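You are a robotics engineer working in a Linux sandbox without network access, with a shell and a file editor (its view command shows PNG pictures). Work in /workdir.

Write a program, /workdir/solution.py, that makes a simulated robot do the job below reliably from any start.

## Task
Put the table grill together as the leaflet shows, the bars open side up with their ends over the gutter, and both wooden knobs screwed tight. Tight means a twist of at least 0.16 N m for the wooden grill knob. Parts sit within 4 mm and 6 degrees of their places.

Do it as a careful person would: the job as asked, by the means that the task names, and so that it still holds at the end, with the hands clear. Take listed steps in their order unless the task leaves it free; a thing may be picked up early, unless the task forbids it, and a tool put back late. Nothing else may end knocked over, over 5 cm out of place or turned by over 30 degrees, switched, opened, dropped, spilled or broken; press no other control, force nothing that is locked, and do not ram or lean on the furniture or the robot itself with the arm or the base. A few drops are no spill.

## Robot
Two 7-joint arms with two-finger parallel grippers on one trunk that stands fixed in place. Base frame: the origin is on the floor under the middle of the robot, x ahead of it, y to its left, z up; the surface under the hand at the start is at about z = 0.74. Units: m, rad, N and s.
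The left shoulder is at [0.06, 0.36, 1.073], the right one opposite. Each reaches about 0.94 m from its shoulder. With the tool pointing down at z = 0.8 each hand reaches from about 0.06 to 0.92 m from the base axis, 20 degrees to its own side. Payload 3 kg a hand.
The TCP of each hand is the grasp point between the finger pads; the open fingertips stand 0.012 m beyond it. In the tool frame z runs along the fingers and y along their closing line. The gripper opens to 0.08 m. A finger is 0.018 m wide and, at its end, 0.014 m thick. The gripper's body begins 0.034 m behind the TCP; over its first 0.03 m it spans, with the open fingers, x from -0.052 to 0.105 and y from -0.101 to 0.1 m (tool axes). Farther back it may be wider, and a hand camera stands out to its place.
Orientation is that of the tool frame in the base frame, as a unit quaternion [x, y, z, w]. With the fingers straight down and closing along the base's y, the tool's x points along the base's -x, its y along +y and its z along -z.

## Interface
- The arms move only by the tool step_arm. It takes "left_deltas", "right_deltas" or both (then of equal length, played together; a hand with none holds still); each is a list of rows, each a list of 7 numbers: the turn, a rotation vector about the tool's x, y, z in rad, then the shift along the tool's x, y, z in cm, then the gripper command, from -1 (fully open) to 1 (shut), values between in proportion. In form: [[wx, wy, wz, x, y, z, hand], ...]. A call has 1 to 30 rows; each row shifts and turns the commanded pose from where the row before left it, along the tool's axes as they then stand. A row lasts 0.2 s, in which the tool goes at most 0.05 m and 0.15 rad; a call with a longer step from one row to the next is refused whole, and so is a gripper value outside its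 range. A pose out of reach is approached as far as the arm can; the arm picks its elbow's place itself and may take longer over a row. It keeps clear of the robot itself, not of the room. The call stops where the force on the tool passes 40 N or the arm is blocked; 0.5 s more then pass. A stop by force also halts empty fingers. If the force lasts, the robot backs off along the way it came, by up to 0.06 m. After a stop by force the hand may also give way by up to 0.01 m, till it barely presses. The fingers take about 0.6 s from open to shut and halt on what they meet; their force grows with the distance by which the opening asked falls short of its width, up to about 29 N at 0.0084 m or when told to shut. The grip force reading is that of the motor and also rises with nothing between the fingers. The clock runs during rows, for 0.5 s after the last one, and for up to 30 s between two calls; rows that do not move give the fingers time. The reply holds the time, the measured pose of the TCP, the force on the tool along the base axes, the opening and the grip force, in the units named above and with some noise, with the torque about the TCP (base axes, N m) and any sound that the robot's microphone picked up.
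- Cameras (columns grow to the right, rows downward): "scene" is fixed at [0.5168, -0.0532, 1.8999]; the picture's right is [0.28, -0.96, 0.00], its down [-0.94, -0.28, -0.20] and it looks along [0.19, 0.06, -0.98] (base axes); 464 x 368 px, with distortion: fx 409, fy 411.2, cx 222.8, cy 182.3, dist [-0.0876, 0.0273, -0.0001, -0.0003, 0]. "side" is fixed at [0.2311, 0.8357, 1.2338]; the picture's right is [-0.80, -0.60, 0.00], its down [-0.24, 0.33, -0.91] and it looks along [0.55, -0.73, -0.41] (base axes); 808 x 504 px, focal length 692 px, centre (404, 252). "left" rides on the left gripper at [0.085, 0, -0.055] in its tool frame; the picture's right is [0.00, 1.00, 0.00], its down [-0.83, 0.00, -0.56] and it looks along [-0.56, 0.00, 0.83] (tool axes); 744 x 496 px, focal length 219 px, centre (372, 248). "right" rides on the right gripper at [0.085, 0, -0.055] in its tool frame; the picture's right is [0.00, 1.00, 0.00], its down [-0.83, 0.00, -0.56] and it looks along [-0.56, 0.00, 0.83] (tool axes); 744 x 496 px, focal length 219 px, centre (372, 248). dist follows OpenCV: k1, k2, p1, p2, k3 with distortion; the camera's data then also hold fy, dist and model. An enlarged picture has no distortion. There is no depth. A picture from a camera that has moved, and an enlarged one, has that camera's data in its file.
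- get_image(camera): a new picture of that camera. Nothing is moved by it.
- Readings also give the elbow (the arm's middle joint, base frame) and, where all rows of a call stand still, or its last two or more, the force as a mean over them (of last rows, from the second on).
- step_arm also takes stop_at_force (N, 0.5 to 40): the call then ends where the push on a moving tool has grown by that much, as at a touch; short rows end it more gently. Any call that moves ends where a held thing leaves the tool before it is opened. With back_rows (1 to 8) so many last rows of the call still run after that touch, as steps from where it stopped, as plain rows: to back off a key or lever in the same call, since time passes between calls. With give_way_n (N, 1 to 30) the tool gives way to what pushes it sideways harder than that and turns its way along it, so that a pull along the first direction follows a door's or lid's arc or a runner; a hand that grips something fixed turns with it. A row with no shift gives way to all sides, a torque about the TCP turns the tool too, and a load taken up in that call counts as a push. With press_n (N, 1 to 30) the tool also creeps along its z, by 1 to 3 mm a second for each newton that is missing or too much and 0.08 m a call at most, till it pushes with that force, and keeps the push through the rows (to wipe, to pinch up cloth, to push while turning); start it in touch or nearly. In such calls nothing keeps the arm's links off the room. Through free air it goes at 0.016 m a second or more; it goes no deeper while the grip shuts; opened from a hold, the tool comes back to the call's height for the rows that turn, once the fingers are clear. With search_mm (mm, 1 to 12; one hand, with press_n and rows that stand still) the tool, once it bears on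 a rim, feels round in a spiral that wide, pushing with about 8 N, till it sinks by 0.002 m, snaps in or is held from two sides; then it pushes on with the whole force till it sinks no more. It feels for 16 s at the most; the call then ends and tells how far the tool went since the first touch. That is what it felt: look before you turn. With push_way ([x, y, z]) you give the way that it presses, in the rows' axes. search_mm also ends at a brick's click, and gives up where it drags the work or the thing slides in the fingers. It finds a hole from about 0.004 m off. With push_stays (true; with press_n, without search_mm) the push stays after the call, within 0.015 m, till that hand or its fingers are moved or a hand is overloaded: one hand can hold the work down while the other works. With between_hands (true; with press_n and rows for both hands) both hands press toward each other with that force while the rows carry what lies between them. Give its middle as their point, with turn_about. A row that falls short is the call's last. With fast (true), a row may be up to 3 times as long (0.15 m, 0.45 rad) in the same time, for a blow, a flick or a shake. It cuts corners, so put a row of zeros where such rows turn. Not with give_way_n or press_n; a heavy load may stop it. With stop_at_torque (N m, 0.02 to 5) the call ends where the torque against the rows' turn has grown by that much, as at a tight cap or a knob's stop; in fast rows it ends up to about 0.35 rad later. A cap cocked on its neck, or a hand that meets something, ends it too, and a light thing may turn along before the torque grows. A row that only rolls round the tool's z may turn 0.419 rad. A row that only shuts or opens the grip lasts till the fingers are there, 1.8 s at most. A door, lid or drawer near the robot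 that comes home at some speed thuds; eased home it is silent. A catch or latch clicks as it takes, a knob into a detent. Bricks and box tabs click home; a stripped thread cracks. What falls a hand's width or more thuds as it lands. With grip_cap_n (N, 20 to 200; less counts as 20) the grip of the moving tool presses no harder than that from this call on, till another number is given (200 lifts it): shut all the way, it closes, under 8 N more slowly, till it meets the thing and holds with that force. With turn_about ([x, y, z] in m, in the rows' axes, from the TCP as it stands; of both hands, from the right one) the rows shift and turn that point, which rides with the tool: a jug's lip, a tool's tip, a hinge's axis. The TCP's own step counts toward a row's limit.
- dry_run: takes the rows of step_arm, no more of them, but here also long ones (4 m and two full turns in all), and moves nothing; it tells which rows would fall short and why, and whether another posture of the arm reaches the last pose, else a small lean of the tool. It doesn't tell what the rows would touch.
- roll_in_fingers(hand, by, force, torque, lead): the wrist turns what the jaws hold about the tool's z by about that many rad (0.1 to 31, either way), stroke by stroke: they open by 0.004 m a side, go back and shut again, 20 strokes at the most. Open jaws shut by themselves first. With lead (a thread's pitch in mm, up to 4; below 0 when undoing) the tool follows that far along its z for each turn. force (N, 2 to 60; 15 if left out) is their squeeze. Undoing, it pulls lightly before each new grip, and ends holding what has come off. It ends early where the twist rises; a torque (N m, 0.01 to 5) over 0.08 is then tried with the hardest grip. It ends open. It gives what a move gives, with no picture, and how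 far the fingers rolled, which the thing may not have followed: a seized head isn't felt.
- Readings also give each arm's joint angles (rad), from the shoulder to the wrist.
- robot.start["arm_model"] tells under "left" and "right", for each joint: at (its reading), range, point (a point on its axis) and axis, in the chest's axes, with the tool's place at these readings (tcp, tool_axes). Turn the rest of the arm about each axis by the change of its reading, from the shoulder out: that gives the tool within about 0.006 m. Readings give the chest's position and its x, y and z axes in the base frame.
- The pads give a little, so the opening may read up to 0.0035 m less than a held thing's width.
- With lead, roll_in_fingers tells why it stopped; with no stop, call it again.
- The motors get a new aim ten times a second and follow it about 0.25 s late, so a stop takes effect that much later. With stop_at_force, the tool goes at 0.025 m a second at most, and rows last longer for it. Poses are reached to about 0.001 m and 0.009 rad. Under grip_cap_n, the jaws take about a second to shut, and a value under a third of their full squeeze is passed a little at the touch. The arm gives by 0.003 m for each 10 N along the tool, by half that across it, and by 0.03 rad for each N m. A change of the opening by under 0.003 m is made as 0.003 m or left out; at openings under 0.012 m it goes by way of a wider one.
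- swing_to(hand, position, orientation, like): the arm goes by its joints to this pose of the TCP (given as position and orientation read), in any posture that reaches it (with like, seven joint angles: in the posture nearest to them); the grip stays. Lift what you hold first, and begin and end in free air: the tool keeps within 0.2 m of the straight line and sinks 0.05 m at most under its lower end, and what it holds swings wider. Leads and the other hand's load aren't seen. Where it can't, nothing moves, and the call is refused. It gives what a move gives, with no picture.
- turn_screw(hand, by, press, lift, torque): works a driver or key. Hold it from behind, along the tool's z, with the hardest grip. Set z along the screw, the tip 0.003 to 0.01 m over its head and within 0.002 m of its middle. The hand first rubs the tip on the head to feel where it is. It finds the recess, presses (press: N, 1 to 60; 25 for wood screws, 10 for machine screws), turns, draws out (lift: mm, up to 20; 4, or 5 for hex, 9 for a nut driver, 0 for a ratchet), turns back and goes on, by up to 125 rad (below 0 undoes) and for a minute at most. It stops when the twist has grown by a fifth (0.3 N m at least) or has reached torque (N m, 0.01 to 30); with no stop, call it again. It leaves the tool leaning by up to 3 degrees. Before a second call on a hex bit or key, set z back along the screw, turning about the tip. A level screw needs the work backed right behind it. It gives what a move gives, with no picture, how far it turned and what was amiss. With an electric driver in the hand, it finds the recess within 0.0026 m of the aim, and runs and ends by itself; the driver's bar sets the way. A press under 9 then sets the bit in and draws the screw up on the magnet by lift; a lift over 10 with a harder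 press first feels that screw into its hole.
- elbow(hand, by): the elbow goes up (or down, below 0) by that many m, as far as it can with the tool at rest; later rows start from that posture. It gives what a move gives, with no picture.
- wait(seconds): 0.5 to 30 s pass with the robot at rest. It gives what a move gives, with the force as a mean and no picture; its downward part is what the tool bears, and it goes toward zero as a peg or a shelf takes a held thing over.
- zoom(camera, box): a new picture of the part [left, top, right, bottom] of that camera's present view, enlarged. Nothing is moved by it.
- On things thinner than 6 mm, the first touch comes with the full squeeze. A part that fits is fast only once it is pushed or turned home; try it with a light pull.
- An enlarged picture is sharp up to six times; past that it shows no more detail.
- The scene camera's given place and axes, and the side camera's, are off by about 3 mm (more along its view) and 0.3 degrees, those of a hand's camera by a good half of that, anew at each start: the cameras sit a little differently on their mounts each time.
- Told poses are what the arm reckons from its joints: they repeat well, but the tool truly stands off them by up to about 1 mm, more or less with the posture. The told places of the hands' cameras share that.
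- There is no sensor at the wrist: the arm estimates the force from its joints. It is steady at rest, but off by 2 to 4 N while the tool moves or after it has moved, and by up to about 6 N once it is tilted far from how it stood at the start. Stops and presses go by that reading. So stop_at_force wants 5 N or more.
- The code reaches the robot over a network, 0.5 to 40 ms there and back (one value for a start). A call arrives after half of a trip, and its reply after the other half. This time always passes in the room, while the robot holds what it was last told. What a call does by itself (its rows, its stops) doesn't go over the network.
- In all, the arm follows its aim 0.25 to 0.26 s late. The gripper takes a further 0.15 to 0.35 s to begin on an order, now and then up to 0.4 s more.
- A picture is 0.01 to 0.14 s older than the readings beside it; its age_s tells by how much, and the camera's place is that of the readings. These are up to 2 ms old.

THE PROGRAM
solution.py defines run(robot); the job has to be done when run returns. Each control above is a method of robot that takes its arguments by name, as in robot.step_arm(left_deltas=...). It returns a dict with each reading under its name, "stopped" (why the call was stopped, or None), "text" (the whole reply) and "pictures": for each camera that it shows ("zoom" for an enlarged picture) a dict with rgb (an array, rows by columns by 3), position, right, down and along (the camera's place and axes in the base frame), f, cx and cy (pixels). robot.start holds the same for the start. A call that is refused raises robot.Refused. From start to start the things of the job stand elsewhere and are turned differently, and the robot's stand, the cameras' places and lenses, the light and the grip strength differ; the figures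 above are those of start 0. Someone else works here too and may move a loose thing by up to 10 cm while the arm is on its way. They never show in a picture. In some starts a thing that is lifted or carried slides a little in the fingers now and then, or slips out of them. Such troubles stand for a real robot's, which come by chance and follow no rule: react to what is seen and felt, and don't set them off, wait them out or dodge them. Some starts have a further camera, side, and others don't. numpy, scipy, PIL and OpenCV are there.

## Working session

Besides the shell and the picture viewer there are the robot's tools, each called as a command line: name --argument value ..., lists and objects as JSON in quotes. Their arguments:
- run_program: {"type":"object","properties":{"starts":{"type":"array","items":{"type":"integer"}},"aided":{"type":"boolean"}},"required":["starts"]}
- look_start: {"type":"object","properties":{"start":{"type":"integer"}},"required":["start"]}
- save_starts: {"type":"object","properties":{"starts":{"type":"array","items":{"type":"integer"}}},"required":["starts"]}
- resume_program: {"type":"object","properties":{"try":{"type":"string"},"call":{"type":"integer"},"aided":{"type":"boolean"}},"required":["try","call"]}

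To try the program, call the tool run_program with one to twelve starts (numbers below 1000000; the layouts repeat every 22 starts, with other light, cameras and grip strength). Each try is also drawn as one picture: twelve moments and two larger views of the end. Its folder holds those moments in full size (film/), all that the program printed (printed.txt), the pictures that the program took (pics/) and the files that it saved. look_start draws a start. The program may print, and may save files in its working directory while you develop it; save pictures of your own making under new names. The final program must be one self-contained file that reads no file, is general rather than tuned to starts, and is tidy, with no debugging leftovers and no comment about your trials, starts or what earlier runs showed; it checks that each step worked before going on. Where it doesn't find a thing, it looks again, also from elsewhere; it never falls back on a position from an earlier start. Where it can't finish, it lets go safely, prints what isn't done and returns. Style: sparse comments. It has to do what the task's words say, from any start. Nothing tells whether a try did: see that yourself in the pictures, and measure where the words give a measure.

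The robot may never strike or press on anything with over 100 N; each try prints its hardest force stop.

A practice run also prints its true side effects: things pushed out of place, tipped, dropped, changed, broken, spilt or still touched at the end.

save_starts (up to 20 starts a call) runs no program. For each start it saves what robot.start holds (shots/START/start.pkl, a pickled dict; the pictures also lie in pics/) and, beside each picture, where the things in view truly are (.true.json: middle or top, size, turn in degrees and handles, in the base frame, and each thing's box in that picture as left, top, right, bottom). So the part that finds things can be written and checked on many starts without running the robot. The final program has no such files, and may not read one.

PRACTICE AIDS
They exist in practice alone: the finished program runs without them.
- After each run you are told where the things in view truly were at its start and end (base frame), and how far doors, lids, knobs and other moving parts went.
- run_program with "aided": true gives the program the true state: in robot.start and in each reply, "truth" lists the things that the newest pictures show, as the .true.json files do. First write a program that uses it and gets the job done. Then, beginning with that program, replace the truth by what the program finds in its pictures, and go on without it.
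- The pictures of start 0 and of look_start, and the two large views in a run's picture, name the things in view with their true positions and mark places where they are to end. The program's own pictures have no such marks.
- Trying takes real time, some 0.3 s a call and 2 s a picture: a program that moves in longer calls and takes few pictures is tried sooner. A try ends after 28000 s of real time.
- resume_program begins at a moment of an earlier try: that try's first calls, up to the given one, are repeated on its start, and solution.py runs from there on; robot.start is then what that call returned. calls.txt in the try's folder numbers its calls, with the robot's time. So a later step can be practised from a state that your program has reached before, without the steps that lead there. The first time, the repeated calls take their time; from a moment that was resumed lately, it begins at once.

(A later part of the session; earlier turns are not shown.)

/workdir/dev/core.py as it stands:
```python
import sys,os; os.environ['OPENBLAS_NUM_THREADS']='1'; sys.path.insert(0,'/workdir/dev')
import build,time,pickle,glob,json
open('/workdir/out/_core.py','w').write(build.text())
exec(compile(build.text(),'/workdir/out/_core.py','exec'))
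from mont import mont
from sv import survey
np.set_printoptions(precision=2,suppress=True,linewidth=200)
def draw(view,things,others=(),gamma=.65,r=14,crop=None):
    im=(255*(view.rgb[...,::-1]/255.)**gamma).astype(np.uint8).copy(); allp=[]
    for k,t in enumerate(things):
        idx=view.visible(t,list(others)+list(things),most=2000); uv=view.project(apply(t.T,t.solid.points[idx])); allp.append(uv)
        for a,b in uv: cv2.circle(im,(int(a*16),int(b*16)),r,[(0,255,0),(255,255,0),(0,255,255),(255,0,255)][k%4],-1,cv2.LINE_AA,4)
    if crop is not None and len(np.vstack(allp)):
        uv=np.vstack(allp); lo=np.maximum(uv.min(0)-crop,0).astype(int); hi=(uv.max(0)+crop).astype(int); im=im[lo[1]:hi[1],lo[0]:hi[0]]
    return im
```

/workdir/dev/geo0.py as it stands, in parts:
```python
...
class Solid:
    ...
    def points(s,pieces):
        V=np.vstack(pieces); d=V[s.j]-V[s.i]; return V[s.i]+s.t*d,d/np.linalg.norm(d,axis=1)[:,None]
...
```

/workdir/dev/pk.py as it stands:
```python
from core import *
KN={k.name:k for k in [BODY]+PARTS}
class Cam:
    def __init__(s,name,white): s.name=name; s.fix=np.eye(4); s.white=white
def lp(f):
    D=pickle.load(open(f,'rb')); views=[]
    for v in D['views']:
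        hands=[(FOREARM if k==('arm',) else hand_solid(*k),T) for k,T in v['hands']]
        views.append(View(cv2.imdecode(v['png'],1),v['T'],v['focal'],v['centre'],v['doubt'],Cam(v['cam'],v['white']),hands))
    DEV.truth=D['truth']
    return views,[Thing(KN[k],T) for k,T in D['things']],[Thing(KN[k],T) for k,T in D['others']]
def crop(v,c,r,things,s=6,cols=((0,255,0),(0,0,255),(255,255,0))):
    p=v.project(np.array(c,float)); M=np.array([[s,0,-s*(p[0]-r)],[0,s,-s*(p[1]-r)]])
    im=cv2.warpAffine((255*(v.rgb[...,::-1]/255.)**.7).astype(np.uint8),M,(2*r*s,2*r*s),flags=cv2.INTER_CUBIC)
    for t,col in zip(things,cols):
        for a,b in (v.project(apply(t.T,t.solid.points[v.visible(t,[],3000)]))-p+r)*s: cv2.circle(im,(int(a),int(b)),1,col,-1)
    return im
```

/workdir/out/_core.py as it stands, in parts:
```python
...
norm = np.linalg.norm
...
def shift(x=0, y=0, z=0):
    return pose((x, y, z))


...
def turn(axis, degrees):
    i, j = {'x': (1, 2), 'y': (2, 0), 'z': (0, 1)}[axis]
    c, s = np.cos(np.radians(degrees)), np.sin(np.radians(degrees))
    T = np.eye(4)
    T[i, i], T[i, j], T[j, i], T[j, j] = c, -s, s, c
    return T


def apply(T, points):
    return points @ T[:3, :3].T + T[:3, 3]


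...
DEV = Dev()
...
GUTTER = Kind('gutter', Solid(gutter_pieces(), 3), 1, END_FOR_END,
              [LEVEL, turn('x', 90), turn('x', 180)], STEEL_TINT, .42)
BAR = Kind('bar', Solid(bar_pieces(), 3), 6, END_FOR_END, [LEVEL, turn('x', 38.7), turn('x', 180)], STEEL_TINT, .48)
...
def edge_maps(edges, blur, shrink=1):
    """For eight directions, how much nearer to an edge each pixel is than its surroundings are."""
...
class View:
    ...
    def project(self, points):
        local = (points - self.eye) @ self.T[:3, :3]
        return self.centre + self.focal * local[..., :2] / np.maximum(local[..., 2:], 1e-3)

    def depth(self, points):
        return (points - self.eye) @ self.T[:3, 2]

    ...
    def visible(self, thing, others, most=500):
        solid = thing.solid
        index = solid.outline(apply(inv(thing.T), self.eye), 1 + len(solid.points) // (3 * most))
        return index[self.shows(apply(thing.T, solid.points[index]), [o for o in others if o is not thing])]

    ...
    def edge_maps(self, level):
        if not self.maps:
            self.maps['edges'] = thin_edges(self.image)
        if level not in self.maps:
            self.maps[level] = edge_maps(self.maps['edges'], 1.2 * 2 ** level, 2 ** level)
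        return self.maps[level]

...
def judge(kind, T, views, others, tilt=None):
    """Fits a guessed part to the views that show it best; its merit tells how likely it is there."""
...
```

View /workdir/out/a.png

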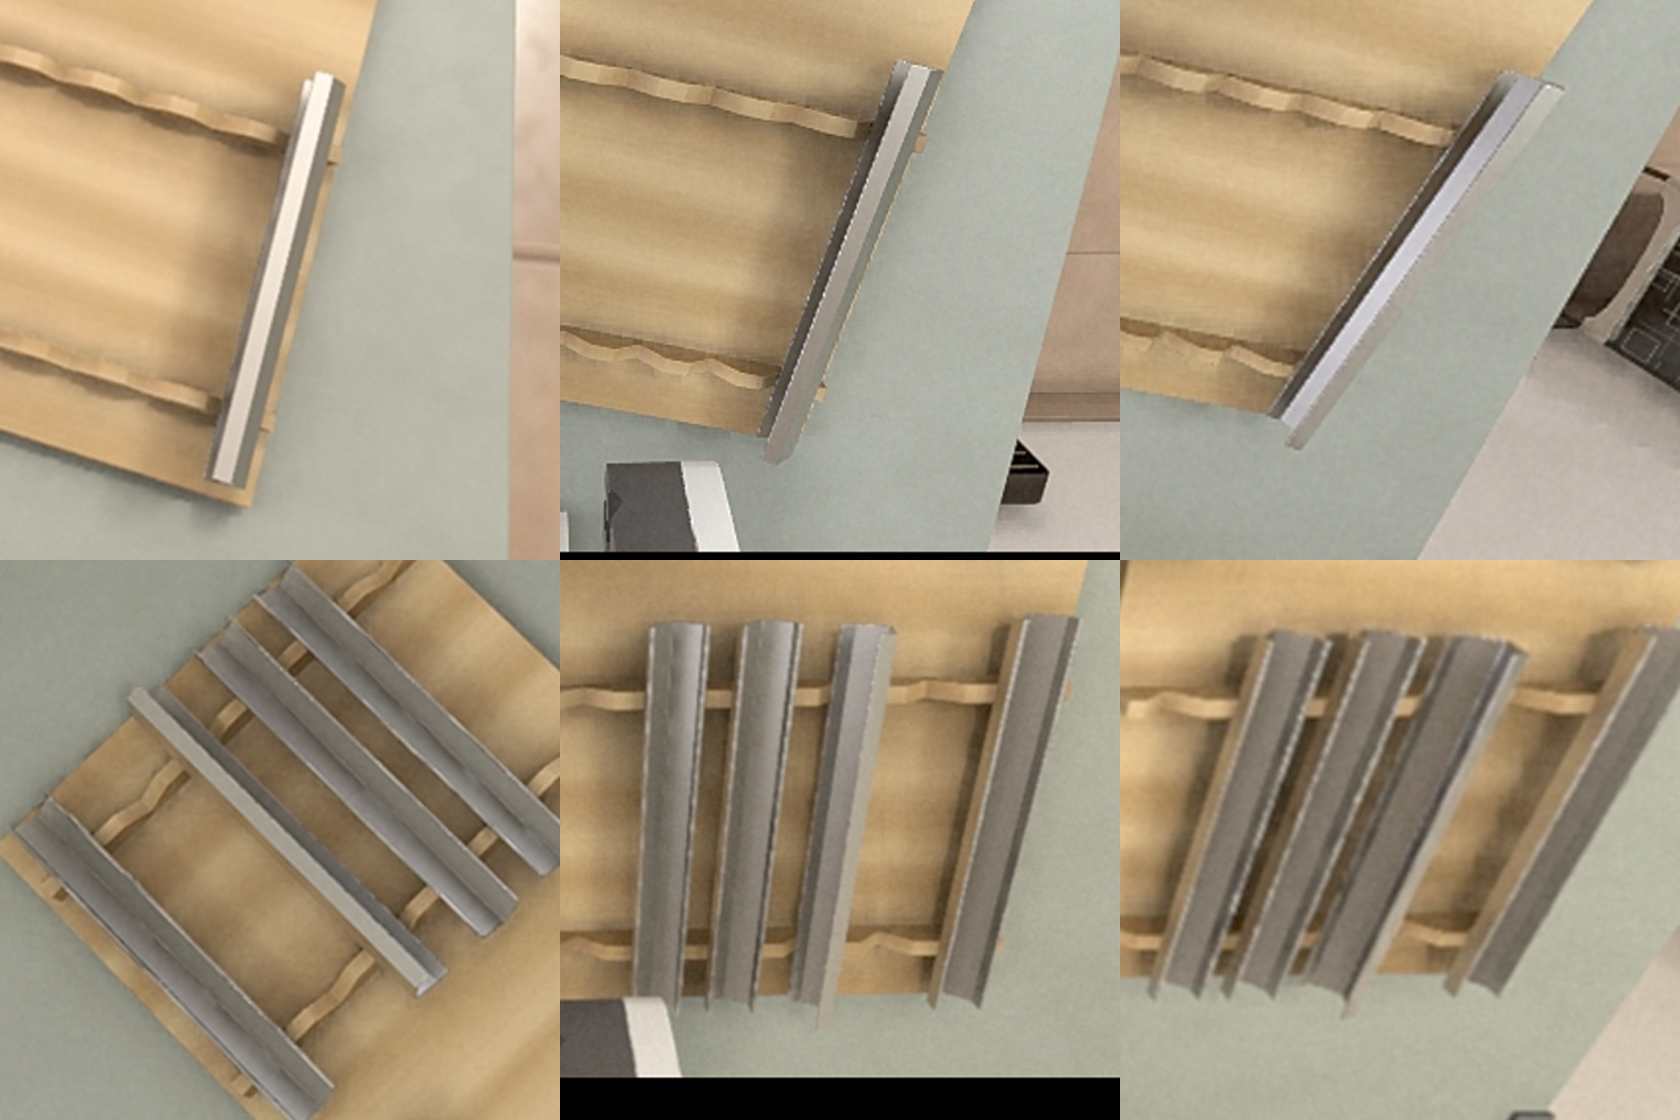

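```bash
cd /workdir && for f in runs/01[2-8]*/log.txt; do awk -v f=$f '/== fill/{k=$5} /! .*left the tool/{print f, k, $0}' $f | cut -c1-140; done; ls runs | wc -l; ls runs | cut -c1-3 | uniq -c; cat runs/018_start12/calls.txt | sed -n 290,330p | cut -c1-150
```

```text
runs/012_start8/log.txt knob [82 302s]    ! step_arm stopped in row 5 (left hand): the held thing left the tool; the commanded pose is now t
runs/014_start13/log.txt bar [231 342s]    ! step_arm stopped in row 13 (left hand): the held thing left the tool | heard: thud / stops so f
runs/014_start13/log.txt bar [231 342s] !!!!!!!! TROUBLE stopped in row 13 (left hand): the held thing left the tool; the commanded pose is 
runs/015_start0/log.txt gutter [181 262s]    ! step_arm stopped in row 5 (right hand): the held thing left the tool | 
runs/015_start0/log.txt gutter [181 262s] !!!!!!!! TROUBLE stopped in row 5 (right hand): the held thing left the tool; the commanded pose i
runs/016_start0/log.txt bearer [174 230s]    ! step_arm stopped in row 3 (right hand): the held thing left the tool | 
runs/016_start0/log.txt bearer [174 230s] !!!!!!!! TROUBLE stopped in row 3 (right hand): the held thing left the tool; the commanded pose i
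runs/016_start0/log.txt knob [410 556s]    ! step_arm stopped in row 5 (left hand): the held thing left the tool | 
runs/016_start0/log.txt knob [410 556s] !!!!!!!! TROUBLE stopped in row 5 (left hand): the held thing left the tool; the commanded pose is n
runs/016_start6/log.txt brick [102 137s]    ! step_arm stopped in row 4 (right hand): the held thing left the tool | 
runs/016_start6/log.txt brick [102 137s] !!!!!!!! TROUBLE stopped in row 4 (right hand): the held thing left the tool; the commanded pose is
runs/017_start1/log.txt brick [62 109s]    ! step_arm stopped in row 5 (right hand): the held thing left the tool | 
runs/017_start1/log.txt brick [62 109s] !!!!!!!! TROUBLE stopped in row 5 (right hand): the held thing left the tool; the commanded pose is 
runs/017_start1/log.txt brick [129 204s]    ! step_arm stopped in row 5 (right hand): the held thing left the tool | 
runs/017_start1/log.txt brick [129 204s] !!!!!!!! TROUBLE stopped in row 5 (right hand): the held thing left the tool; the commanded pose is
runs/017_start12/log.txt brick [154 242s]    ! step_arm stopped in row 3 (right hand): the held thing left the tool | 
runs/017_start12/log.txt brick [154 242s] !!!!!!!! TROUBLE stopped in row 3 (right hand): the held thing left the tool; the commanded pose i
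runs/017_start16/log.txt bearer [258 345s]    ! step_arm stopped in row 5 (right hand): the held thing left the tool | 
runs/017_start16/log.txt bearer [258 345s] !!!!!!!! TROUBLE stopped in row 5 (right hand): the held thing left the tool; the commanded pose 
runs/017_start16/log.txt bearer [300 392s]    ! step_arm stopped in row 5 (right hand): the held thing left the tool | 
runs/017_start16/log.txt bearer [300 392s] !!!!!!!! TROUBLE stopped in row 5 (right hand): the held thing left the tool; the commanded pose 
runs/018_start12/log.txt bar [356 541s]    ! step_arm stopped in row 5 (left hand): the held thing left the tool | 
runs/018_start12/log.txt bar [356 541s] !!!!!!!! TROUBLE stopped in row 5 (left hand): the held thing left the tool; the commanded pose is n
runs/018_start14/log.txt brick [164 244s]    ! step_arm stopped in row 5 (right hand): the held thing left the tool | 
runs/018_start14/log.txt brick [164 244s] !!!!!!!! TROUBLE stopped in row 5 (right hand): the held thing left the tool; the commanded pose i
runs/018_start24/log.txt gutter [208 304s]    ! step_arm stopped in row 5 (right hand): the held thing left the tool | 
runs/018_start24/log.txt gutter [208 304s] !!!!!!!! TROUBLE stopped in row 5 (right hand): the held thing left the tool; the commanded pose 
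runs/018_start24/log.txt bar [314 460s]    ! step_arm stopped in row 5 (left hand): the held thing left the tool | 
runs/018_start24/log.txt bar [314 460s] !!!!!!!! TROUBLE stopped in row 5 (left hand): the held thing left the tool; the commanded pose is n
runs/018_start26/log.txt knob [405 583s]    ! step_arm stopped in row 5 (left hand): the held thing left the tool | 
runs/018_start26/log.txt knob [405 583s] !!!!!!!! TROUBLE stopped in row 5 (left hand): the held thing left the tool; the commanded pose is 
62
      1 003
      1 004
      1 005
      1 006
      1 007
      1 008
      2 009
     12 010
      4 011
      2 012
      4 013
      4 014
      4 015
      4 016
     12 017
      8 018
290 439.5 s zoom
291 441.6 s step_arm
292 443.3 s step_arm
293 443.3 s zoom
294 443.4 s zoom
295 444.7 s dry_run
296 451.6 s step_arm
297 453.3 s step_arm
298 453.3 s zoom
299 454.9 s step_arm
300 454.9 s zoom
301 456.5 s step_arm
302 459.0 s step_arm
303 460.3 s step_arm
304 461.8 s step_arm
305 461.9 s dry_run
306 468.4 s step_arm
307 470.7 s step_arm
308 470.7 s zoom
309 470.8 s zoom
310 470.8 s zoom
311 472.8 s step_arm
312 473.7 s step_arm
313 478.8 s step_arm
314 478.8 s zoom
315 478.8 s zoom
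316 482.0 s step_arm
317 483.7 s step_arm
318 483.7 s zoom
319 483.7 s zoom
320 485.3 s dry_run
321 492.1 s step_arm
322 493.8 s step_arm
323 493.8 s zoom
324 495.4 s step_arm
325 495.4 s zoom
326 496.9 s step_arm
327 499.2 s step_arm
328 500.4 s step_arm
329 501.9 s step_arm
330 501.9 s dry_run
```

```bash
cd /workdir && sed -n '/^\[2[12][0-9] /,/^\[27[0-9] /p' runs/014_start13/log.txt | cut -c1-200 | head -40; grep -n -B8 -A3 "left the tool" runs/018_start12/log.txt | cut -c1-200;  sed -n 350,362p runs/018_start12/calls.txt; sed -n 308,320p runs/018_start24/calls.txt; cat runs/018_start12/printed.txt
```

```text
[217 304s] survey body [680.9 -30.7 740.1] yaw -90.3 pitch 0.0 roll 0.0 m 0.31 err[-0.6  0.3  0.1] 0 (4 2 1 5 1)
[217 304s]
[217 304s] == fill bar [105.   -6.4  87.4]
[218 330s]    ! step_arm stopped in row 10 (left hand): the force on the tool passed its limit at 40 N (the readings are from after the stop) (hand on the other arm) | stops so far: 1, the hardest at 
[218 330s] !!!!!!!! TROUBLE stopped in row 10 (left hand): the force on the tool passed its limit at 40 N (the readings are from after the stop) (hand on the other arm); the commanded pose is now the 
[219 331s]    ! step_arm  | stops so far: 1, the hardest at 40 N
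[220 332s]    ! step_arm  | stops so far: 1, the hardest at 40 N
[221 338s]    ! step_arm  | stops so far: 1, the hardest at 40 N
[231 342s]    ! step_arm stopped in row 13 (left hand): the held thing left the tool | heard: thud / stops so far: 1, the hardest at 40 N
[231 342s] !!!!!!!! TROUBLE stopped in row 13 (left hand): the held thing left the tool; the commanded pose is now the measured one
[232 342s]    ! step_arm  | stops so far: 1, the hardest at 40 N
[233 343s]    ! step_arm  | stops so far: 1, the hardest at 40 N
[234 345s]    ! step_arm  | stops so far: 1, the hardest at 40 N
[235 349s]    ! step_arm  | stops so far: 1, the hardest at 40 N
[245 354s]    ! step_arm  | stops so far: 1, the hardest at 40 N
[248 357s]    ! step_arm  | stops so far: 1, the hardest at 40 N
[250 357s] survey body [680.9 -30.8 740.1] yaw 89.8 pitch 0.0 roll 0.0 m 0.30 err[-0.6  0.2  0.1] 180 (4 2 1 6 2)
[250 357s]
[250 357s] == fill bar [-105.    -6.4   87.4]
[250 357s] plan 2.89 passes 0 left [844.8 228.1 766.5] [ 2.5 11.2 14.3] [-0.2  0.  -1. ]
[251 373s]    ! step_arm  | stops so far: 1, the hardest at 40 N
[252 376s]    ! step_arm  | stops so far: 1, the hardest at 40 N
[253 376s]   seen bar [845.2 227.4 765.9] yaw 179.9 pitch 0.8 roll -0.4 m 0.52 err[ 0.2 -0.6 -0.1] 1
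[254 377s]    ! step_arm  | stops so far: 1, the hardest at 40 N
[255 377s]   seen bar [845.2 227.5 765.8] yaw 180.0 pitch 0.4 roll -0.5 m 0.53 err[ 0.2 -0.5 -0.2] 0
[256 379s]    ! step_arm  | stops so far: 1, the hardest at 40 N
[257 380s]    ! step_arm  | stops so far: 1, the hardest at 40 N
[258 380s]    ! step_arm  | stops so far: 1, the hardest at 40 N
[259 383s]    ! step_arm  | stops so far: 1, the hardest at 40 N
[259 383s]   down -0.24 [ 0.  -0.  -0.2] [-1.  -1.3  1.9] 7.90
[260 384s]    ! step_arm  | stops so far: 1, the hardest at 40 N
[260 384s]   shut 2.60 45.00 [-0.8  0.5  3.3]
[261 385s]    ! step_arm  | stops so far: 1, the hardest at 40 N
[262 388s]    ! step_arm  | stops so far: 1, the hardest at 40 N
[263 389s]    ! step_arm  | stops so far: 1, the hardest at 40 N
[264 390s]    ! step_arm  | stops so far: 1, the hardest at 40 N
[264 390s] !!!!!!!! TROUBLE a hand did not get to its place
[265 391s]    ! step_arm  | stops so far: 1, the hardest at 40 N
[266 392s]    ! step_arm  | stops so far: 1, the hardest at 40 N
[267 398s]    ! step_arm  | stops so far: 1, the hardest at 40 N
179-[343 522s]    body [660.8 -65.2 740. ] yaw -90.1 pitch -0.0 roll -0.0 m 0.38 err[ 0.3 -0.2 -0. ] 0
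180-[343 522s]   left bar [653.2 -45.3 826.6] yaw -0.1 pitch 2.3 roll -1.5 m 0.47 err[ 0.2 -0.3 -1.4] 2 miss (1.90 1.52) [-1.4 -1.1 -0.8]
181-[343 522s] == fill bar [-63.   -6.4  87.4]
182-[343 522s] plan 3.81 left [796.3 442.4 765.1] [-0.  10.9 13.6] [ 0.  0. -1.]
183-[347 531s]   seen bar [796.4 440.4 765.4] yaw -12.3 pitch -0.4 roll 1.2 m 0.54 err[ 0.4 -0.6 -0.6] 0
184-[349 533s]   seen bar [796.4 440.5 765.9] yaw -12.3 pitch -0.5 roll 1.1 m 0.52 err[ 0.4 -0.5 -0.1] 1
185-[352 537s]   down 0.10 [-0.6 -0.1  0.1] [-0.9  0.5  2.1] 7.30
186-[353 538s]   shut 2.60 29.70 [-0.9  0.7  2.3]
187:[356 541s]    ! step_arm stopped in row 5 (left hand): the held thing left the tool | 
188:[356 541s] !!!!!!!! TROUBLE stopped in row 5 (left hand): the held thing left the tool; the commanded pose is now the measured one
189-[362 550s]    swung left (0.24 0.31) [ -42.9  -51.5   19.7  170.9   51.9   61.7 -101.6]
190-[372 555s]    swung left (0.14 0.26) [ 4.5 33.6 -1.2 75.8  1.5 82.7  2.9]
191-[375 559s]    swung right (0.54 0.17) [ 1.8 33.3 -1.  76.4  0.8 82.3  0.8]
350 534.2 s step_arm
351 535.1 s step_arm
352 537.4 s step_arm
353 538.5 s step_arm
354 540.1 s step_arm
355 540.1 s dry_run
356 541.3 s step_arm
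357 542.0 s step_arm
358 543.1 s step_arm
359 544.6 s step_arm
360 545.3 s step_arm
361 546.9 s step_arm
362 550.2 s swing_to
308 452.4 s zoom
309 453.9 s step_arm
310 456.2 s step_arm
311 457.1 s step_arm
312 458.6 s step_arm
313 458.6 s dry_run
314 459.9 s step_arm
315 460.6 s step_arm
316 461.7 s step_arm
317 463.2 s step_arm
318 464.0 s step_arm
319 465.5 s step_arm
320 468.8 s swing_to
stopped in row 5 (left hand): the held thing left the tool; the commanded pose is now the measured one
no bar is in sight
no bar is in sight
no bar is in sight
no bar is in sight
no bar is in sight
no bar is in sight
no bar is in sight
Not done: 1 x bar, 2 x knob
```

```bash
cd /workdir/dev && cat > t2.py <<'E'
from pk import *
DEV.quiet=True
def rollof(T): return np.degrees(np.arctan2(T[2,1],T[2,2]))
for f,c,yaw,kind in (('018_start12/d451',(798,444,773),78+90,BAR),('018_start12/d378',(798,444,773),78+90,BAR),('018_start24/d342',(816,465,770),-89+90,BAR),('018_start24/d342',(815,421,766),1,BAR),('018_start24/d342',(581,536,748),91,BAR),('018_start25/d026',(750,-390,762),0,GUTTER),('018_start25/d342',(750,-390,762),0,GUTTER)):
    fs=glob.glob(f'../runs/{f}_survey.pkl') or sorted(glob.glob('../runs/018_start12/d3[78]*_survey.pkl'))
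    views,things,others=lp(fs[0])
    c=np.array(c,float); others=[t for t in things if norm(t.place-c)>12]
    out=[];t0=time.time()
    for r in range(0,360,20):
        g=judge(kind,shift(*c+(3,-2,2))@turn('z',yaw+1)@turn('x',r),views,others,5)
        out.append((g.match,g.merit,rollof(g.T),r,g.place-c))
    print(fs[0],'%.1fs'%(time.time()-t0))
    for o in sorted(out,key=lambda o:-o[0])[:6]: print('   %.2f %.2f roll %.0f from %d'%o[:4],o[4].round(1))
E
python3 t2.py
```

```text
../runs/018_start12/d451_survey.pkl 3.9s
   0.49 0.61 roll -137 from 220 [-0.9 -1.7  3.5]
   0.47 0.58 roll -100 from 260 [-0.8 -0.9  1.8]
   0.46 0.58 roll 61 from 60 [  0.5   4.9 -10.4]
   0.45 0.58 roll -128 from 240 [-0.9 -1.9  0.5]
   0.44 0.50 roll 81 from 80 [-1.4 -2.8  1.9]
   0.39 0.54 roll 23 from 20 [-1.2 -1.7 -4.1]
../runs/018_start12/d383_survey.pkl 3.9s
   0.49 0.60 roll -137 from 220 [-1.1 -1.7  3.6]
   0.48 0.59 roll -100 from 260 [-0.9 -0.5  1.4]
   0.47 0.59 roll -100 from 280 [-0.9 -0.6  1.6]
   0.44 0.50 roll 80 from 80 [-1.4 -2.7  1.8]
   0.43 0.57 roll 52 from 60 [-1.5 -3.3 -0.8]
   0.42 0.54 roll -126 from 240 [-1.  -1.5 -0.1]
../runs/018_start24/d342_survey.pkl 4.4s
   0.52 0.67 roll 73 from 60 [0.6 0.2 1.9]
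   0.52 0.67 roll 73 from 80 [0.6 0.2 1.9]
   0.34 0.49 roll 113 from 120 [0.9 0.1 4.9]
   0.32 0.47 roll -86 from 280 [ 0.8 -4.7  2.1]
   0.32 0.47 roll 8 from 0 [ 0.6 -4.8 -2.2]
   0.32 0.47 roll 157 from 160 [-2.6 -0.7  6. ]
../runs/018_start24/d342_survey.pkl 4.4s
   0.44 0.59 roll 1 from 20 [-0.1  0.1  0.8]
   0.41 0.56 roll -0 from 340 [-0.2  0.1  0.9]
   0.41 0.56 roll 0 from 0 [-0.1  0.2  0.8]
   0.32 0.47 roll 76 from 80 [-0.6  3.3  5.5]
   0.31 0.46 roll -37 from 320 [-0.2 -3.5  2.5]
   0.30 0.45 roll -90 from 260 [-0.9 -4.  10.1]
../runs/018_start24/d342_survey.pkl 4.1s
   0.38 0.53 roll 4 from 20 [-0.1 -0.7  5.3]
   0.37 0.52 roll 4 from 0 [-0.1 -0.8  5.6]
   0.37 0.52 roll 4 from 340 [-0.1 -0.9  5.7]
   0.32 0.46 roll 104 from 120 [ 7.7  0.5 -6.4]
   0.32 0.46 roll 104 from 100 [ 7.8  0.6 -5.9]
   0.32 0.47 roll -82 from 280 [ 9.2  1.  -3.9]
../runs/018_start25/d026_survey.pkl 3.9s
   0.46 0.61 roll 174 from 200 [ 1.  -0.8  3.8]
   0.42 0.57 roll 171 from 180 [ 1.  -1.3  3.7]
   0.42 0.57 roll 168 from 140 [ 4.5 -1.8  4. ]
   0.40 0.55 roll 171 from 160 [ 4.5 -1.3  3.8]
   0.36 0.51 roll 78 from 80 [1.  1.2 1.3]
   0.34 0.49 roll 78 from 100 [1.  1.3 1.2]
../runs/018_start25/d342_survey.pkl 3.7s
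   0.46 0.61 roll 178 from 160 [ 1.  -0.3  3.1]
   0.45 0.60 roll 178 from 200 [ 1.  -0.3  3.1]
   0.38 0.53 roll -2 from 0 [ 0.9 -0.1  1. ]
   0.38 0.53 roll -2 from 20 [0.9 0.1 1.2]
   0.37 0.52 roll 178 from 180 [ 4.6 -0.3  3.1]
   0.36 0.51 roll 61 from 40 [ 0.9 -0.   8.6]
```

```bash
cd /workdir/dev && cat > t2.py <<'E'
from pk import *
DEV.quiet=True
def rollof(T): return np.degrees(np.arctan2(T[2,1],T[2,2]))
def explained(thing, views, others):
    total=np.zeros(2)
    for view in views:
        index = view.visible(thing, others, 2000)
        if len(index)<6: continue
        view.edge_maps(0); strength=view.maps['edges'][0]
        ends = thing.solid.points[index,None] + thing.solid.tangents[index,None]*[[-1.5],[1.5]]
        mask=np.zeros(strength.shape,np.uint8)
        cv2.polylines(mask,(16*view.project(apply(thing.T,ends))).astype(np.int32),False,1,2,shift=4)
        total+=np.array([strength[mask>0].sum(),mask.sum()/3])*view.depth(thing.place)/view.focal/(2*thing.solid.radius)
    return total
for f,c,yaw,kind in (('018_start12/d451',(798,444,773),78+90,BAR),('018_start12/d378',(798,444,773),78+90,BAR),('018_start24/d342',(816,465,770),-89+90,BAR),('018_start24/d342',(815,421,766),1,BAR),('018_start24/d342',(581,536,748),91,BAR),('018_start25/d026',(750,-390,762),0,GUTTER),('018_start25/d342',(750,-390,762),0,GUTTER)):
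    fs=glob.glob(f'../runs/{f}_survey.pkl') or sorted(glob.glob('../runs/018_start12/d3[78]*_survey.pkl'))
    views,things,others=lp(fs[0])
    c=np.array(c,float); others=[t for t in things if norm(t.place-c)>12]
    out=[];t0=time.time()
    for r in range(0,360,20):
        g=judge(kind,shift(*c+(3,-2,2))@turn('z',yaw+1)@turn('x',r),views,others,5)
        e=explained(g,views,others)
        out.append((e[0]-.25*e[1],e[0],e[1],g.match,g.merit,rollof(g.T),r,g.place-c))
    print(fs[0],'%.1fs'%(time.time()-t0))
    for o in sorted(out,key=lambda o:-o[0])[:7]: print('   ev %.2f (%.2f of %.2f) m %.2f %.2f roll %.0f from %d'%o[:7],o[7].round(1))
E
python3 t2.py
```

```text
../runs/018_start12/d451_survey.pkl 4.1s
   ev 7.14 (10.54 of 13.59) m 0.47 0.58 roll -100 from 260 [-0.8 -0.9  1.8]
   ev 5.84 (9.48 of 14.54) m 0.39 0.54 roll 23 from 20 [-1.2 -1.7 -4.1]
   ev 5.31 (8.09 of 11.15) m 0.46 0.58 roll 61 from 60 [  0.5   4.9 -10.4]
   ev 4.89 (8.28 of 13.57) m 0.38 0.51 roll 44 from 40 [-1.2 -1.7 -0.1]
   ev 4.68 (7.40 of 10.90) m 0.45 0.58 roll -128 from 240 [-0.9 -1.9  0.5]
   ev 4.65 (8.58 of 15.72) m 0.36 0.46 roll -67 from 300 [-0.3  1.  -2.8]
   ev 4.59 (8.68 of 16.37) m 0.28 0.43 roll 9 from 0 [-1.4 -2.   1.5]
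../runs/018_start12/d383_survey.pkl 4.3s
   ev 6.94 (10.36 of 13.69) m 0.47 0.59 roll -100 from 280 [-0.9 -0.6  1.6]
   ev 6.91 (10.33 of 13.66) m 0.48 0.59 roll -100 from 260 [-0.9 -0.5  1.4]
   ev 5.59 (8.64 of 12.19) m 0.43 0.57 roll 52 from 60 [-1.5 -3.3 -0.8]
   ev 5.23 (8.85 of 14.48) m 0.38 0.53 roll 23 from 20 [-1.3 -1.7 -4.2]
   ev 4.71 (8.08 of 13.49) m 0.40 0.53 roll 44 from 40 [-1.3 -1.9 -0. ]
   ev 4.51 (8.59 of 16.30) m 0.32 0.47 roll 9 from 0 [-1.5 -2.1  1.7]
   ev 4.36 (8.24 of 15.52) m 0.36 0.45 roll -63 from 300 [-0.8 -0.3 -1.7]
../runs/018_start24/d342_survey.pkl 4.6s
   ev 7.87 (11.56 of 14.76) m 0.52 0.67 roll 73 from 80 [0.6 0.2 1.9]
   ev 7.87 (11.56 of 14.76) m 0.52 0.67 roll 73 from 60 [0.6 0.2 1.9]
   ev 5.43 (9.11 of 14.71) m 0.32 0.47 roll 8 from 0 [ 0.6 -4.8 -2.2]
   ev 5.35 (7.81 of 9.82) m 0.24 0.39 roll -86 from 260 [-1.2 -4.7  2.1]
   ev 5.30 (8.41 of 12.40) m 0.25 0.40 roll -44 from 320 [ 0.3 -4.3  2.9]
   ev 5.30 (7.75 of 9.81) m 0.32 0.47 roll -86 from 280 [ 0.8 -4.7  2.1]
   ev 5.27 (7.88 of 10.42) m 0.23 0.38 roll -77 from 300 [-0.5 -3.1  1.9]
../runs/018_start24/d342_survey.pkl 4.3s
   ev 8.57 (12.15 of 14.34) m 0.44 0.59 roll 1 from 20 [-0.1  0.1  0.8]
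   ev 8.54 (12.14 of 14.37) m 0.41 0.56 roll 0 from 0 [-0.1  0.2  0.8]
   ev 8.53 (12.12 of 14.39) m 0.41 0.56 roll -0 from 340 [-0.2  0.1  0.9]
   ev 5.78 (9.27 of 13.98) m 0.32 0.47 roll 76 from 80 [-0.6  3.3  5.5]
   ev 5.52 (9.10 of 14.34) m 0.25 0.40 roll 41 from 40 [-3.6 -1.6 15.1]
   ev 5.22 (7.91 of 10.78) m 0.30 0.45 roll -175 from 180 [-3.7 -0.6 11.1]
   ev 5.20 (7.89 of 10.77) m 0.30 0.45 roll -175 from 200 [-3.8 -0.6 11.1]
../runs/018_start24/d342_survey.pkl 4.1s
   ev 8.67 (12.26 of 14.38) m 0.37 0.52 roll 4 from 340 [-0.1 -0.9  5.7]
   ev 8.64 (12.24 of 14.39) m 0.37 0.52 roll 4 from 0 [-0.1 -0.8  5.6]
   ev 8.62 (12.22 of 14.42) m 0.38 0.53 roll 4 from 20 [-0.1 -0.7  5.3]
   ev 6.18 (9.84 of 14.63) m 0.28 0.42 roll -41 from 320 [ 8.5 -0.   1.2]
   ev 5.90 (8.26 of 9.45) m 0.26 0.41 roll -122 from 260 [4.2 0.4 8.9]
   ev 5.72 (8.15 of 9.73) m 0.30 0.45 roll -125 from 240 [ 4.6  0.2 11. ]
   ev 5.70 (8.12 of 9.71) m 0.25 0.40 roll -125 from 220 [ 4.6 -0.9 11.1]
../runs/018_start25/d026_survey.pkl 4.0s
   ev 7.96 (12.27 of 17.24) m 0.32 0.47 roll 1 from 20 [0.9 0.4 2.7]
   ev 6.24 (9.40 of 12.65) m 0.46 0.61 roll 174 from 200 [ 1.  -0.8  3.8]
   ev 6.19 (9.26 of 12.25) m 0.42 0.57 roll 171 from 180 [ 1.  -1.3  3.7]
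   ev 6.17 (9.21 of 12.15) m 0.40 0.55 roll 171 from 160 [ 4.5 -1.3  3.8]
   ev 6.06 (9.03 of 11.89) m 0.42 0.57 roll 168 from 140 [ 4.5 -1.8  4. ]
   ev 6.02 (9.91 of 15.57) m 0.34 0.49 roll -9 from 340 [ 1.  -2.2  0.2]
   ev 5.81 (9.59 of 15.10) m 0.34 0.49 roll -12 from 0 [ 1.  -2.7  0.2]
../runs/018_start25/d342_survey.pkl 3.9s
   ev 6.80 (10.89 of 16.36) m 0.38 0.53 roll -2 from 0 [ 0.9 -0.1  1. ]
   ev 6.75 (10.86 of 16.43) m 0.38 0.53 roll -2 from 20 [0.9 0.1 1.2]
   ev 6.46 (10.53 of 16.30) m 0.35 0.50 roll -4 from 340 [ 0.9 -0.8  0.1]
   ev 5.79 (9.02 of 12.89) m 0.46 0.61 roll 178 from 160 [ 1.  -0.3  3.1]
   ev 5.79 (9.02 of 12.91) m 0.45 0.60 roll 178 from 200 [ 1.  -0.3  3.1]
   ev 5.57 (8.79 of 12.88) m 0.37 0.52 roll 178 from 180 [ 4.6 -0.3  3.1]
   ev 4.90 (7.93 of 12.11) m 0.31 0.46 roll -115 from 240 [ 1.  -1.2  9.1]
```

```bash
cd /workdir && cat dev/stat.py dev/t_find.py dev/off.py dev/ed.py; python3 dev/stat.py 017; python3 dev/stat.py 018
```

```text
import sys,re,glob,numpy as np,collections
D=collections.defaultdict(list)
for f in sum([glob.glob(f'/workdir/runs/{a}*/log.txt') for a in sys.argv[1:]],[]):
    kind=None
    for l in open(f):
        m=re.search(r'== fill (\w+)',l)
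        if m: kind=m[1]
        m=re.search(r'\]\s+(seen|held|left|survey)?\s*(\w+) \[.*? m ([\d.]+) (?:err\[(.*?)\])?',l)
        if m:
            D[(m[1] or '',m[2],'m')].append(float(m[3]))
            if m[4]: D[(m[1] or '',m[2],'err')].append(np.linalg.norm(np.array(m[4].split(),float)))
        m=re.search(r'miss \(([\d.]+) ([\d.]+)\)',l)
        if m: D[('miss',kind,'mm')].append(float(m[1])); D[('miss',kind,'deg')].append(float(m[2]))
        m=re.search(r'slid \[(.*?)\]',l)
        if m and 'held' in l: v=np.array(m[1].split(),float); D[('slid',kind,'mm')].append(np.linalg.norm(v[:3])); D[('slid',kind,'deg')].append(np.linalg.norm(v[3:]))
        m=re.search(r'shut ([\d.]+)',l)
        if m: D[('shut',kind,'')].append(float(m[1]))
for k in sorted(D,key=str): print(' '.join(map(str,k)).ljust(22),len(D[k]),np.percentile(D[k],[0,5,50,95,100]).round(2))
from pk import *
for f in sys.argv[1:]:
    V,T,O=lp(f); t0=time.time()
    found=find_parts(V,[T[0]]); tr=DEV.true_things()
    e=lambda t:min(norm(u.place-t.place) for u in tr if u.kind is t.kind)
    print(f[8:],'%.0fs'%(time.time()-t0),'|'.join('%s %s/%d %.2f e%.0f'%(k.name[:3],sum(e(t)<7 for t in found if t.kind is k),k.count,min([t.merit for t in found if t.kind is k and e(t)<7]+[9]),max([e(t) for t in found if t.kind is k]+[0])) for k in PARTS),flush=True)
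from core import *
MOUNT=shift(85,0,-55.7)@turn('y',-34.23)@turn('z',90)
class Cam:
    def __init__(s,name): s.name=name; s.fix=np.eye(4); s.white=np.zeros(2,np.float32)
def mk(o,cam,doubt):
    p=o['pic']; C=Camera.told_pose(p)
    hands=[] if o['cam']=='scene' else [(hand_solid(80,False),C@inv(MOUNT))]
    return View(p['rgb'],C@cam.fix,p['f'],np.array([p['cx']-.5,p['cy']-.5]),doubt,cam,hands)
def load(n):
    L=survey(n); sh=L['shots']; cams={k:Cam(k) for k in ('scene','left','right')}
    for o in sh:
        if o['tag']=='fingers':
            p=o['pic']; v=View(p['rgb'],MOUNT.copy(),p['f'],np.array([p['cx']-.5,p['cy']-.5]),spread(0,0),None,[])
            pads=Thing(FingerPads(),np.eye(4)); grope(pads,[v],spread(2,0)); v.T=inv(pads.T)@v.T; pads.T=np.eye(4); v.doubt=spread(2,.17)
            fit({pads:spread(0,0)},[v]); cams[o['cam']].fix=inv(MOUNT)@v.T
    V={'scene':stitch([mk(o,cams['scene'],spread(3.5,.3)) for o in sh if o['tag']=='tile'])}
    for o in sh:
        if o['tag'] in('watch','top','mid'): V[o['tag']+o['cam'][0]]=mk(o,cams[o['cam']],spread(.4,.1))
    DEV.truth=list({(t['name'],tuple(t['centre'])):t for o in sh for t in o['truth']}.values())
    return V
ALL=(0,1,2,3,4,7,8,9,11,12,14,16,17,20)
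if __name__=='__main__':
    for n in ([int(a) for a in sys.argv[1:]] or ALL):
        V=load(n); sc=V['scene']; t0=time.time(); hv=[V[k] for k in ('watchl','watchr','topl','topr','midl','midr')]
        b=find_body(sc,hv)
        for v in (sc,V['midl'],V['midr']): balance_white(v,[b])
        t1=time.time(); DEV.guesses=[]
        found=find_parts([sc]+hv[2:],[b],TABLE_LOW,TABLE_HIGH,PARTS); tr=DEV.true_things()
        print(n,'t%.0f'%(time.time()-t1),end=' ')
        e=lambda t:min(norm(u.place-t.place) for u in tr if u.kind is t.kind)
        print('|'.join('%s %s/%d %.2f %.2f e%.0f'%(k.name[:3],sum(e(t)<7 for t in found if t.kind is k),k.count,min([t.merit for t in found if t.kind is k and e(t)<7]+[9]),max([t.merit for t in DEV.guesses if t.kind is k and e(t)>30 and not any(overlap(t,u) for u in found if e(u)<7)]+[0]),max([e(t) for t in found if t.kind is k]+[0])) for k in PARTS))
def sub(f,a,b):
    f='/workdir/src/'+f; s=open(f).read(); assert s.count(a)==1,(f,a,s.count(a)); open(f,'w').write(s.replace(a,b))
 body err              515 [0.1  0.36 0.86 1.51 4.85]
 body m                515 [0.29 0.34 0.41 0.5  0.52]
held bar err           120 [0.1  0.5  1.01 1.68 1.9 ]
held bar m             120 [0.32 0.39 0.48 0.53 0.56]
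held bearer err        43 [0.14 0.37 0.83 1.5  1.63]
held bearer m          43 [0.51 0.54 0.63 0.68 0.7 ]
held brick err         99 [0.37 0.64 1.19 1.87 2.3 ]
held brick m           99 [0.36 0.43 0.53 0.65 0.66]
held gutter err        21 [0.3  0.32 0.9  1.56 1.62]
held gutter m          21 [0.49 0.5  0.54 0.58 0.58]
held knob err          39 [0.47 0.54 1.05 1.58 1.67]
held knob m            39 [0.47 0.49 0.6  0.66 0.68]
left bar err           60 [0.22 0.41 0.86 1.42 1.5 ]
left bar m             60 [0.36 0.38 0.46 0.52 0.54]
left bearer err        20 [0.3  0.41 0.68 1.19 1.39]
left bearer m          20 [0.62 0.62 0.67 0.72 0.74]
left brick err         46 [0.14 0.54 0.82 1.38 1.67]
left brick m           46 [0.56 0.63 0.67 0.71 0.72]
left gutter err        10 [0.54 0.58 0.85 1.52 1.86]
left gutter m          10 [0.4  0.42 0.49 0.54 0.55]
left knob err          32 [0.28 0.44 0.95 1.62 2.59]
left knob m            32 [0.42 0.51 0.59 0.65 0.66]
miss bar deg           60 [0.16 0.3  1.76 3.08 3.38]
miss bar mm            60 [0.29 0.52 0.98 1.66 2.  ]
miss bearer deg        20 [0.13 0.16 0.44 1.18 1.34]
miss bearer mm         20 [0.07 0.31 0.41 0.94 1.1 ]
miss brick deg         46 [0.29 0.43 0.8  1.21 1.27]
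miss brick mm          46 [0.8  0.85 1.34 1.92 2.17]
miss gutter deg        10 [0.18 0.2  0.44 1.45 1.72]
miss gutter mm         10 [0.22 0.43 0.78 1.34 1.37]
miss knob deg          32 [0.04 0.1  0.25 0.63 2.17]
miss knob mm           32 [0.27 0.34 5.45 8.38 8.44]
seen bar err           122 [0.17 0.37 1.33 2.04 2.27]
seen bar m             122 [0.41 0.47 0.54 0.58 0.6 ]
seen bearer err        44 [0.37 0.53 1.26 1.8  2.08]
seen bearer m          44 [0.56 0.58 0.66 0.7  0.71]
seen brick err         135 [ 0.57  1.04  1.52  2.63 69.25]
seen brick m           135 [0.01 0.57 0.62 0.66 0.73]
seen gutter err        20 [0.3  0.48 1.06 1.85 2.17]
seen gutter m          20 [0.29 0.38 0.46 0.5  0.51]
seen knob err          67 [ 0.17  0.29  0.81  1.57 54.54]
seen knob m            67 [0.1  0.48 0.62 0.68 0.68]
shut bar               60 [2.2 2.2 2.6 2.7 2.9]
shut bearer            22 [3.7 3.7 3.8 4.  4. ]
shut brick             63 [44.6 44.7 44.9 47.8 73.7]
shut gutter            10 [2.6 2.6 2.7 2.9 2.9]
shut knob              32 [22.4  23.82 30.95 31.4  51.7 ]
slid bar deg           120 [0.1  0.22 0.9  2.41 3.01]
slid bar mm            120 [0.   0.14 0.51 1.11 2.27]
slid bearer deg        43 [0.   0.1  0.45 2.09 5.1 ]
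slid bearer mm         43 [0.   0.14 0.37 2.86 8.73]
slid brick deg         99 [0.1  0.14 0.8  2.25 2.72]
slid brick mm          99 [0.   0.17 0.64 2.08 4.99]
slid gutter deg        21 [0.1  0.17 0.45 1.39 1.88]
slid gutter mm         21 [0.1  0.22 0.84 2.67 5.19]
slid knob deg          39 [0.   0.1  0.51 0.9  1.12]
slid knob mm           39 [0.1  0.14 0.58 1.42 1.53]
survey body err        162 [0.14 0.24 0.73 1.27 1.58]
survey body m          162 [0.32 0.32 0.39 0.47 0.5 ]
 body err              376 [0.1  0.32 0.79 1.58 2.  ]
 body m                376 [0.27 0.31 0.42 0.5  0.54]
held bar err           92 [0.22 0.37 0.81 1.44 1.63]
held bar m             92 [0.37 0.39 0.47 0.53 0.59]
held bearer err        32 [0.4  0.49 1.05 1.74 2.02]
held bearer m          32 [0.53 0.54 0.62 0.68 0.69]
held brick err         68 [0.2  0.46 1.24 2.04 3.31]
held brick m           68 [0.41 0.42 0.53 0.66 0.76]
held gutter err        16 [0.52 0.67 1.03 1.6  1.86]
held gutter m          16 [0.48 0.48 0.54 0.59 0.6 ]
held knob err          27 [0.24 0.51 1.05 1.65 1.69]
held knob m            27 [0.46 0.49 0.6  0.69 0.71]
left bar err           38 [0.1  0.24 0.75 1.39 1.82]
left bar m             38 [0.37 0.39 0.46 0.54 0.54]
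left bearer err        16 [0.49 0.53 1.08 1.5  1.66]
left bearer m          16 [0.63 0.64 0.69 0.72 0.74]
left brick err         32 [0.3  0.4  1.01 1.83 2.28]
left brick m           32 [0.63 0.65 0.67 0.7  0.71]
left gutter err        7 [0.42 0.49 0.92 1.43 1.48]
left gutter m          7 [0.42 0.43 0.48 0.59 0.59]
left knob err          20 [0.3  0.3  0.8  1.32 1.47]
left knob m            20 [0.5  0.54 0.6  0.65 0.67]
miss bar deg           38 [0.13 0.4  1.54 3.85 4.97]
miss bar mm            38 [0.28 0.4  1.12 1.7  1.91]
miss bearer deg        16 [0.11 0.14 0.78 1.34 1.49]
miss bearer mm         16 [0.17 0.23 0.54 1.03 1.15]
miss brick deg         32 [0.22 0.32 0.74 1.14 1.31]
miss brick mm          32 [0.68 0.8  1.39 1.71 1.89]
miss gutter deg        7 [0.06 0.08 0.41 1.39 1.55]
miss gutter mm         7 [0.45 0.62 1.28 1.65 1.74]
miss knob deg          20 [0.09 0.17 0.29 0.89 0.95]
miss knob mm           20 [0.18 0.22 4.25 8.26 8.38]
seen bar err           90 [0.22 0.31 0.87 2.11 5.64]
seen bar m             90 [0.4  0.44 0.54 0.6  0.66]
seen bearer err        32 [0.42 0.49 1.53 2.53 2.63]
seen bearer m          32 [0.6  0.61 0.65 0.69 0.69]
seen brick err         74 [ 0.95  1.06  1.51  2.68 54.67]
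seen brick m           74 [0.03 0.56 0.61 0.65 0.67]
seen gutter err        16 [0.36 0.49 1.32 2.45 2.46]
seen gutter m          16 [0.33 0.34 0.46 0.54 0.55]
seen knob err          45 [0.17 0.29 0.71 1.33 1.66]
seen knob m            45 [0.5  0.53 0.65 0.69 0.7 ]
shut bar               45 [2.   2.04 2.5  2.7  2.7 ]
shut bearer            16 [3.7 3.7 3.8 3.9 3.9]
shut brick             33 [44.7 44.7 44.8 44.9 44.9]
shut gutter            8 [2.6  2.64 2.8  2.86 2.9 ]
shut knob              21 [23.3 23.4 31.1 51.7 51.9]
slid bar deg           92 [0.   0.22 1.03 2.51 3.49]
slid bar mm            92 [0.1  0.14 0.51 1.51 3.97]
slid bearer deg        32 [0.1  0.12 0.62 1.28 1.7 ]
slid bearer mm         32 [0.1  0.14 0.59 2.15 3.55]
slid brick deg         68 [0.14 0.22 1.   2.02 2.23]
slid brick mm          68 [0.1  0.14 0.86 2.15 4.21]
slid gutter deg        16 [0.1  0.13 0.64 1.39 1.84]
slid gutter mm         16 [0.1  0.13 0.9  2.08 2.3 ]
slid knob deg          27 [0.14 0.21 0.42 1.33 2.06]
slid knob mm           27 [0.   0.15 0.55 2.15 3.85]
survey body err        48 [0.14 0.41 0.95 1.64 1.81]
survey body m          48 [0.35 0.35 0.42 0.49 0.51]
```

```bash
cd /workdir && for f in runs/01[678]*/log.txt; do echo $f $(grep -E "body way|== fill" $f | awk '/== fill/{printf "%s ", substr($5,1,3)} /body way/{printf "[WAY] "}' | sed -E 's/(bri )+/bri /g;s/(bar )+/bar /g;s/(bea )+/bea /g;s/(gut )+/gut /g;s/(kno )+/kno /g'); done; cd dev; python3 t_plan.py 0 1 2 3 4 7 8 9 11 12 14 16 17 20
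```

```text
runs/016_start0/log.txt [WAY] bri bea gut bar kno
runs/016_start13/log.txt [WAY] bri bea gut bar kno
runs/016_start15/log.txt [WAY] bri bea gut bar kno
runs/016_start6/log.txt [WAY] bri bea gut bar kno
runs/017_start1/log.txt [WAY] bri bea gut bar kno bri
runs/017_start12/log.txt [WAY] [WAY] bri [WAY] bri bea gut bar kno bri [WAY] bri
runs/017_start14/log.txt [WAY] [WAY] bri
runs/017_start16/log.txt [WAY] bri bea gut bar kno
runs/017_start17/log.txt [WAY] bri bea gut bar kno bri
runs/017_start19/log.txt [WAY] bri bea gut bar kno bri [WAY] bri [WAY] bri [WAY] bri [WAY] bri [WAY] bri [WAY] bri [WAY] bri [WAY] bri [WAY] bri [WAY] bri [WAY] bri [WAY] bri [WAY] bri [WAY] bri [WAY] bri [WAY] bri [WAY] bri [WAY] bri
runs/017_start2/log.txt [WAY] bri bea gut bar kno bri
runs/017_start20/log.txt [WAY] bri bea gut bar kno [WAY] bri [WAY] bri [WAY] bri [WAY] bri [WAY] bri [WAY] bri [WAY] bri [WAY] bri [WAY] bri [WAY] bri [WAY] bri [WAY] bri
runs/017_start3/log.txt [WAY] bri bea gut bar kno [WAY] bri [WAY] bri [WAY] bri
runs/017_start5/log.txt [WAY] bri bea gut bar kno [WAY] bri [WAY] bri [WAY] bri [WAY] bri [WAY] bri [WAY] bri [WAY] bri [WAY] bri [WAY] bri [WAY] bri [WAY] bri [WAY] bri [WAY] bri
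runs/017_start7/log.txt [WAY] bri
runs/017_start9/log.txt [WAY] bri bea gut bar kno
runs/018_start12/log.txt [WAY] bri bea [WAY] gut [WAY] bar [WAY] bar [WAY] bar [WAY] bar
runs/018_start14/log.txt [WAY] bri bea gut bar kno
runs/018_start24/log.txt [WAY] bri bea gut bar [WAY] [WAY] bar [WAY] bar
runs/018_start25/log.txt [WAY] bri bea gut
runs/018_start26/log.txt [WAY] bri bea gut bar kno
runs/018_start30/log.txt [WAY] bri bea gut bar kno
runs/018_start32/log.txt [WAY] bri bea gut bar kno
runs/018_start7/log.txt [WAY] bri bea gut bar kno
0 (640,30 ok) | r6 r7 | r11 r12 | r2 r2 | r2 | l2 l3 l3 l3 l4 l3 | l11* l4 15s
1 (670,20 ok) | r7 r8 | r11 r13 | r2 r2 | r2 | l2 l3 l3 l4 l4 l5 | l3 l3 11s
2 (630,70 ok) | r7 r7 | r11 r12 | r1 r2 | r2 | l2 l2 l2 l2 l3 l4 | l11* l5 13s
3 (650,-40 ok) | r7 r7 | r12 r12 | r2 r2 | r2 | l2 l3 l3 l3 l3 l3 | r7 l4 15s
4 (630,-70 ok) | r7 r7 | r12 r13 | r2 r2 | r2 | l2 l3 l3 l2 l2 l4 | l4 l4 11s
7 (660,10 ok) | r7 r8 | r11 r13 | r2 r1 | r4 | l2 l3 l3 l3 l4 l3 | l7 l6 11s
8 (640,-60 ok) | r7 r7 | r12 r12 | r2 r2 | r2 | l2 l3 l3 l3 l3 l3 | l12* l1 13s
9 (660,-10 ok) | r7 r7 | r11 r12 | r2 r4 | r2 | l2 l3 l3 l3 l3 l3 | l4 l7 14s
11 (630,-60 ok) | r7 r9 | r12 r13 | r2 r2 | r2 | l2 l3 l3 l3 l3 l3 | r2 l11* 16s
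12 (660,-30 ok) | r7 r7 | r11 r12 | r2 r7 | r2 | l2 l3 l3 l3 l4 l3 | l5 l10* 17s
14 (660,0 ok) | r7 r8 | r11 r13 | r2 r2 (650,-40 ok) | r2 | l3 l4 l3 l3 l4 l4 | l12* l5 17s
    shove inf 11.22 (right [  -0.75   -0.43   -0.5    -0.5     0.87    0.      0.43    0.25   -0.87  890.8  -266.    779.18] [-58.42  28.49   0.  ])
16 (620,-100 ok) | r7 r13 | r12 NONE | r2 r2 | r2 | l2 l3 l3 l3 l4 l3 | r7 l11* 14s
17 (680,-20 ok) | r7 r8 | r11 r13 | r2 r2 | r2 | l2 l3 l3 l4 l4 l3 | l5 l5 9s
20 (640,-50 ok) | r5 r6 | r12 r12 | r2 r6 | r2 | l2 l2 l2 l3 l3 l3 | l6 l11* 13s
```

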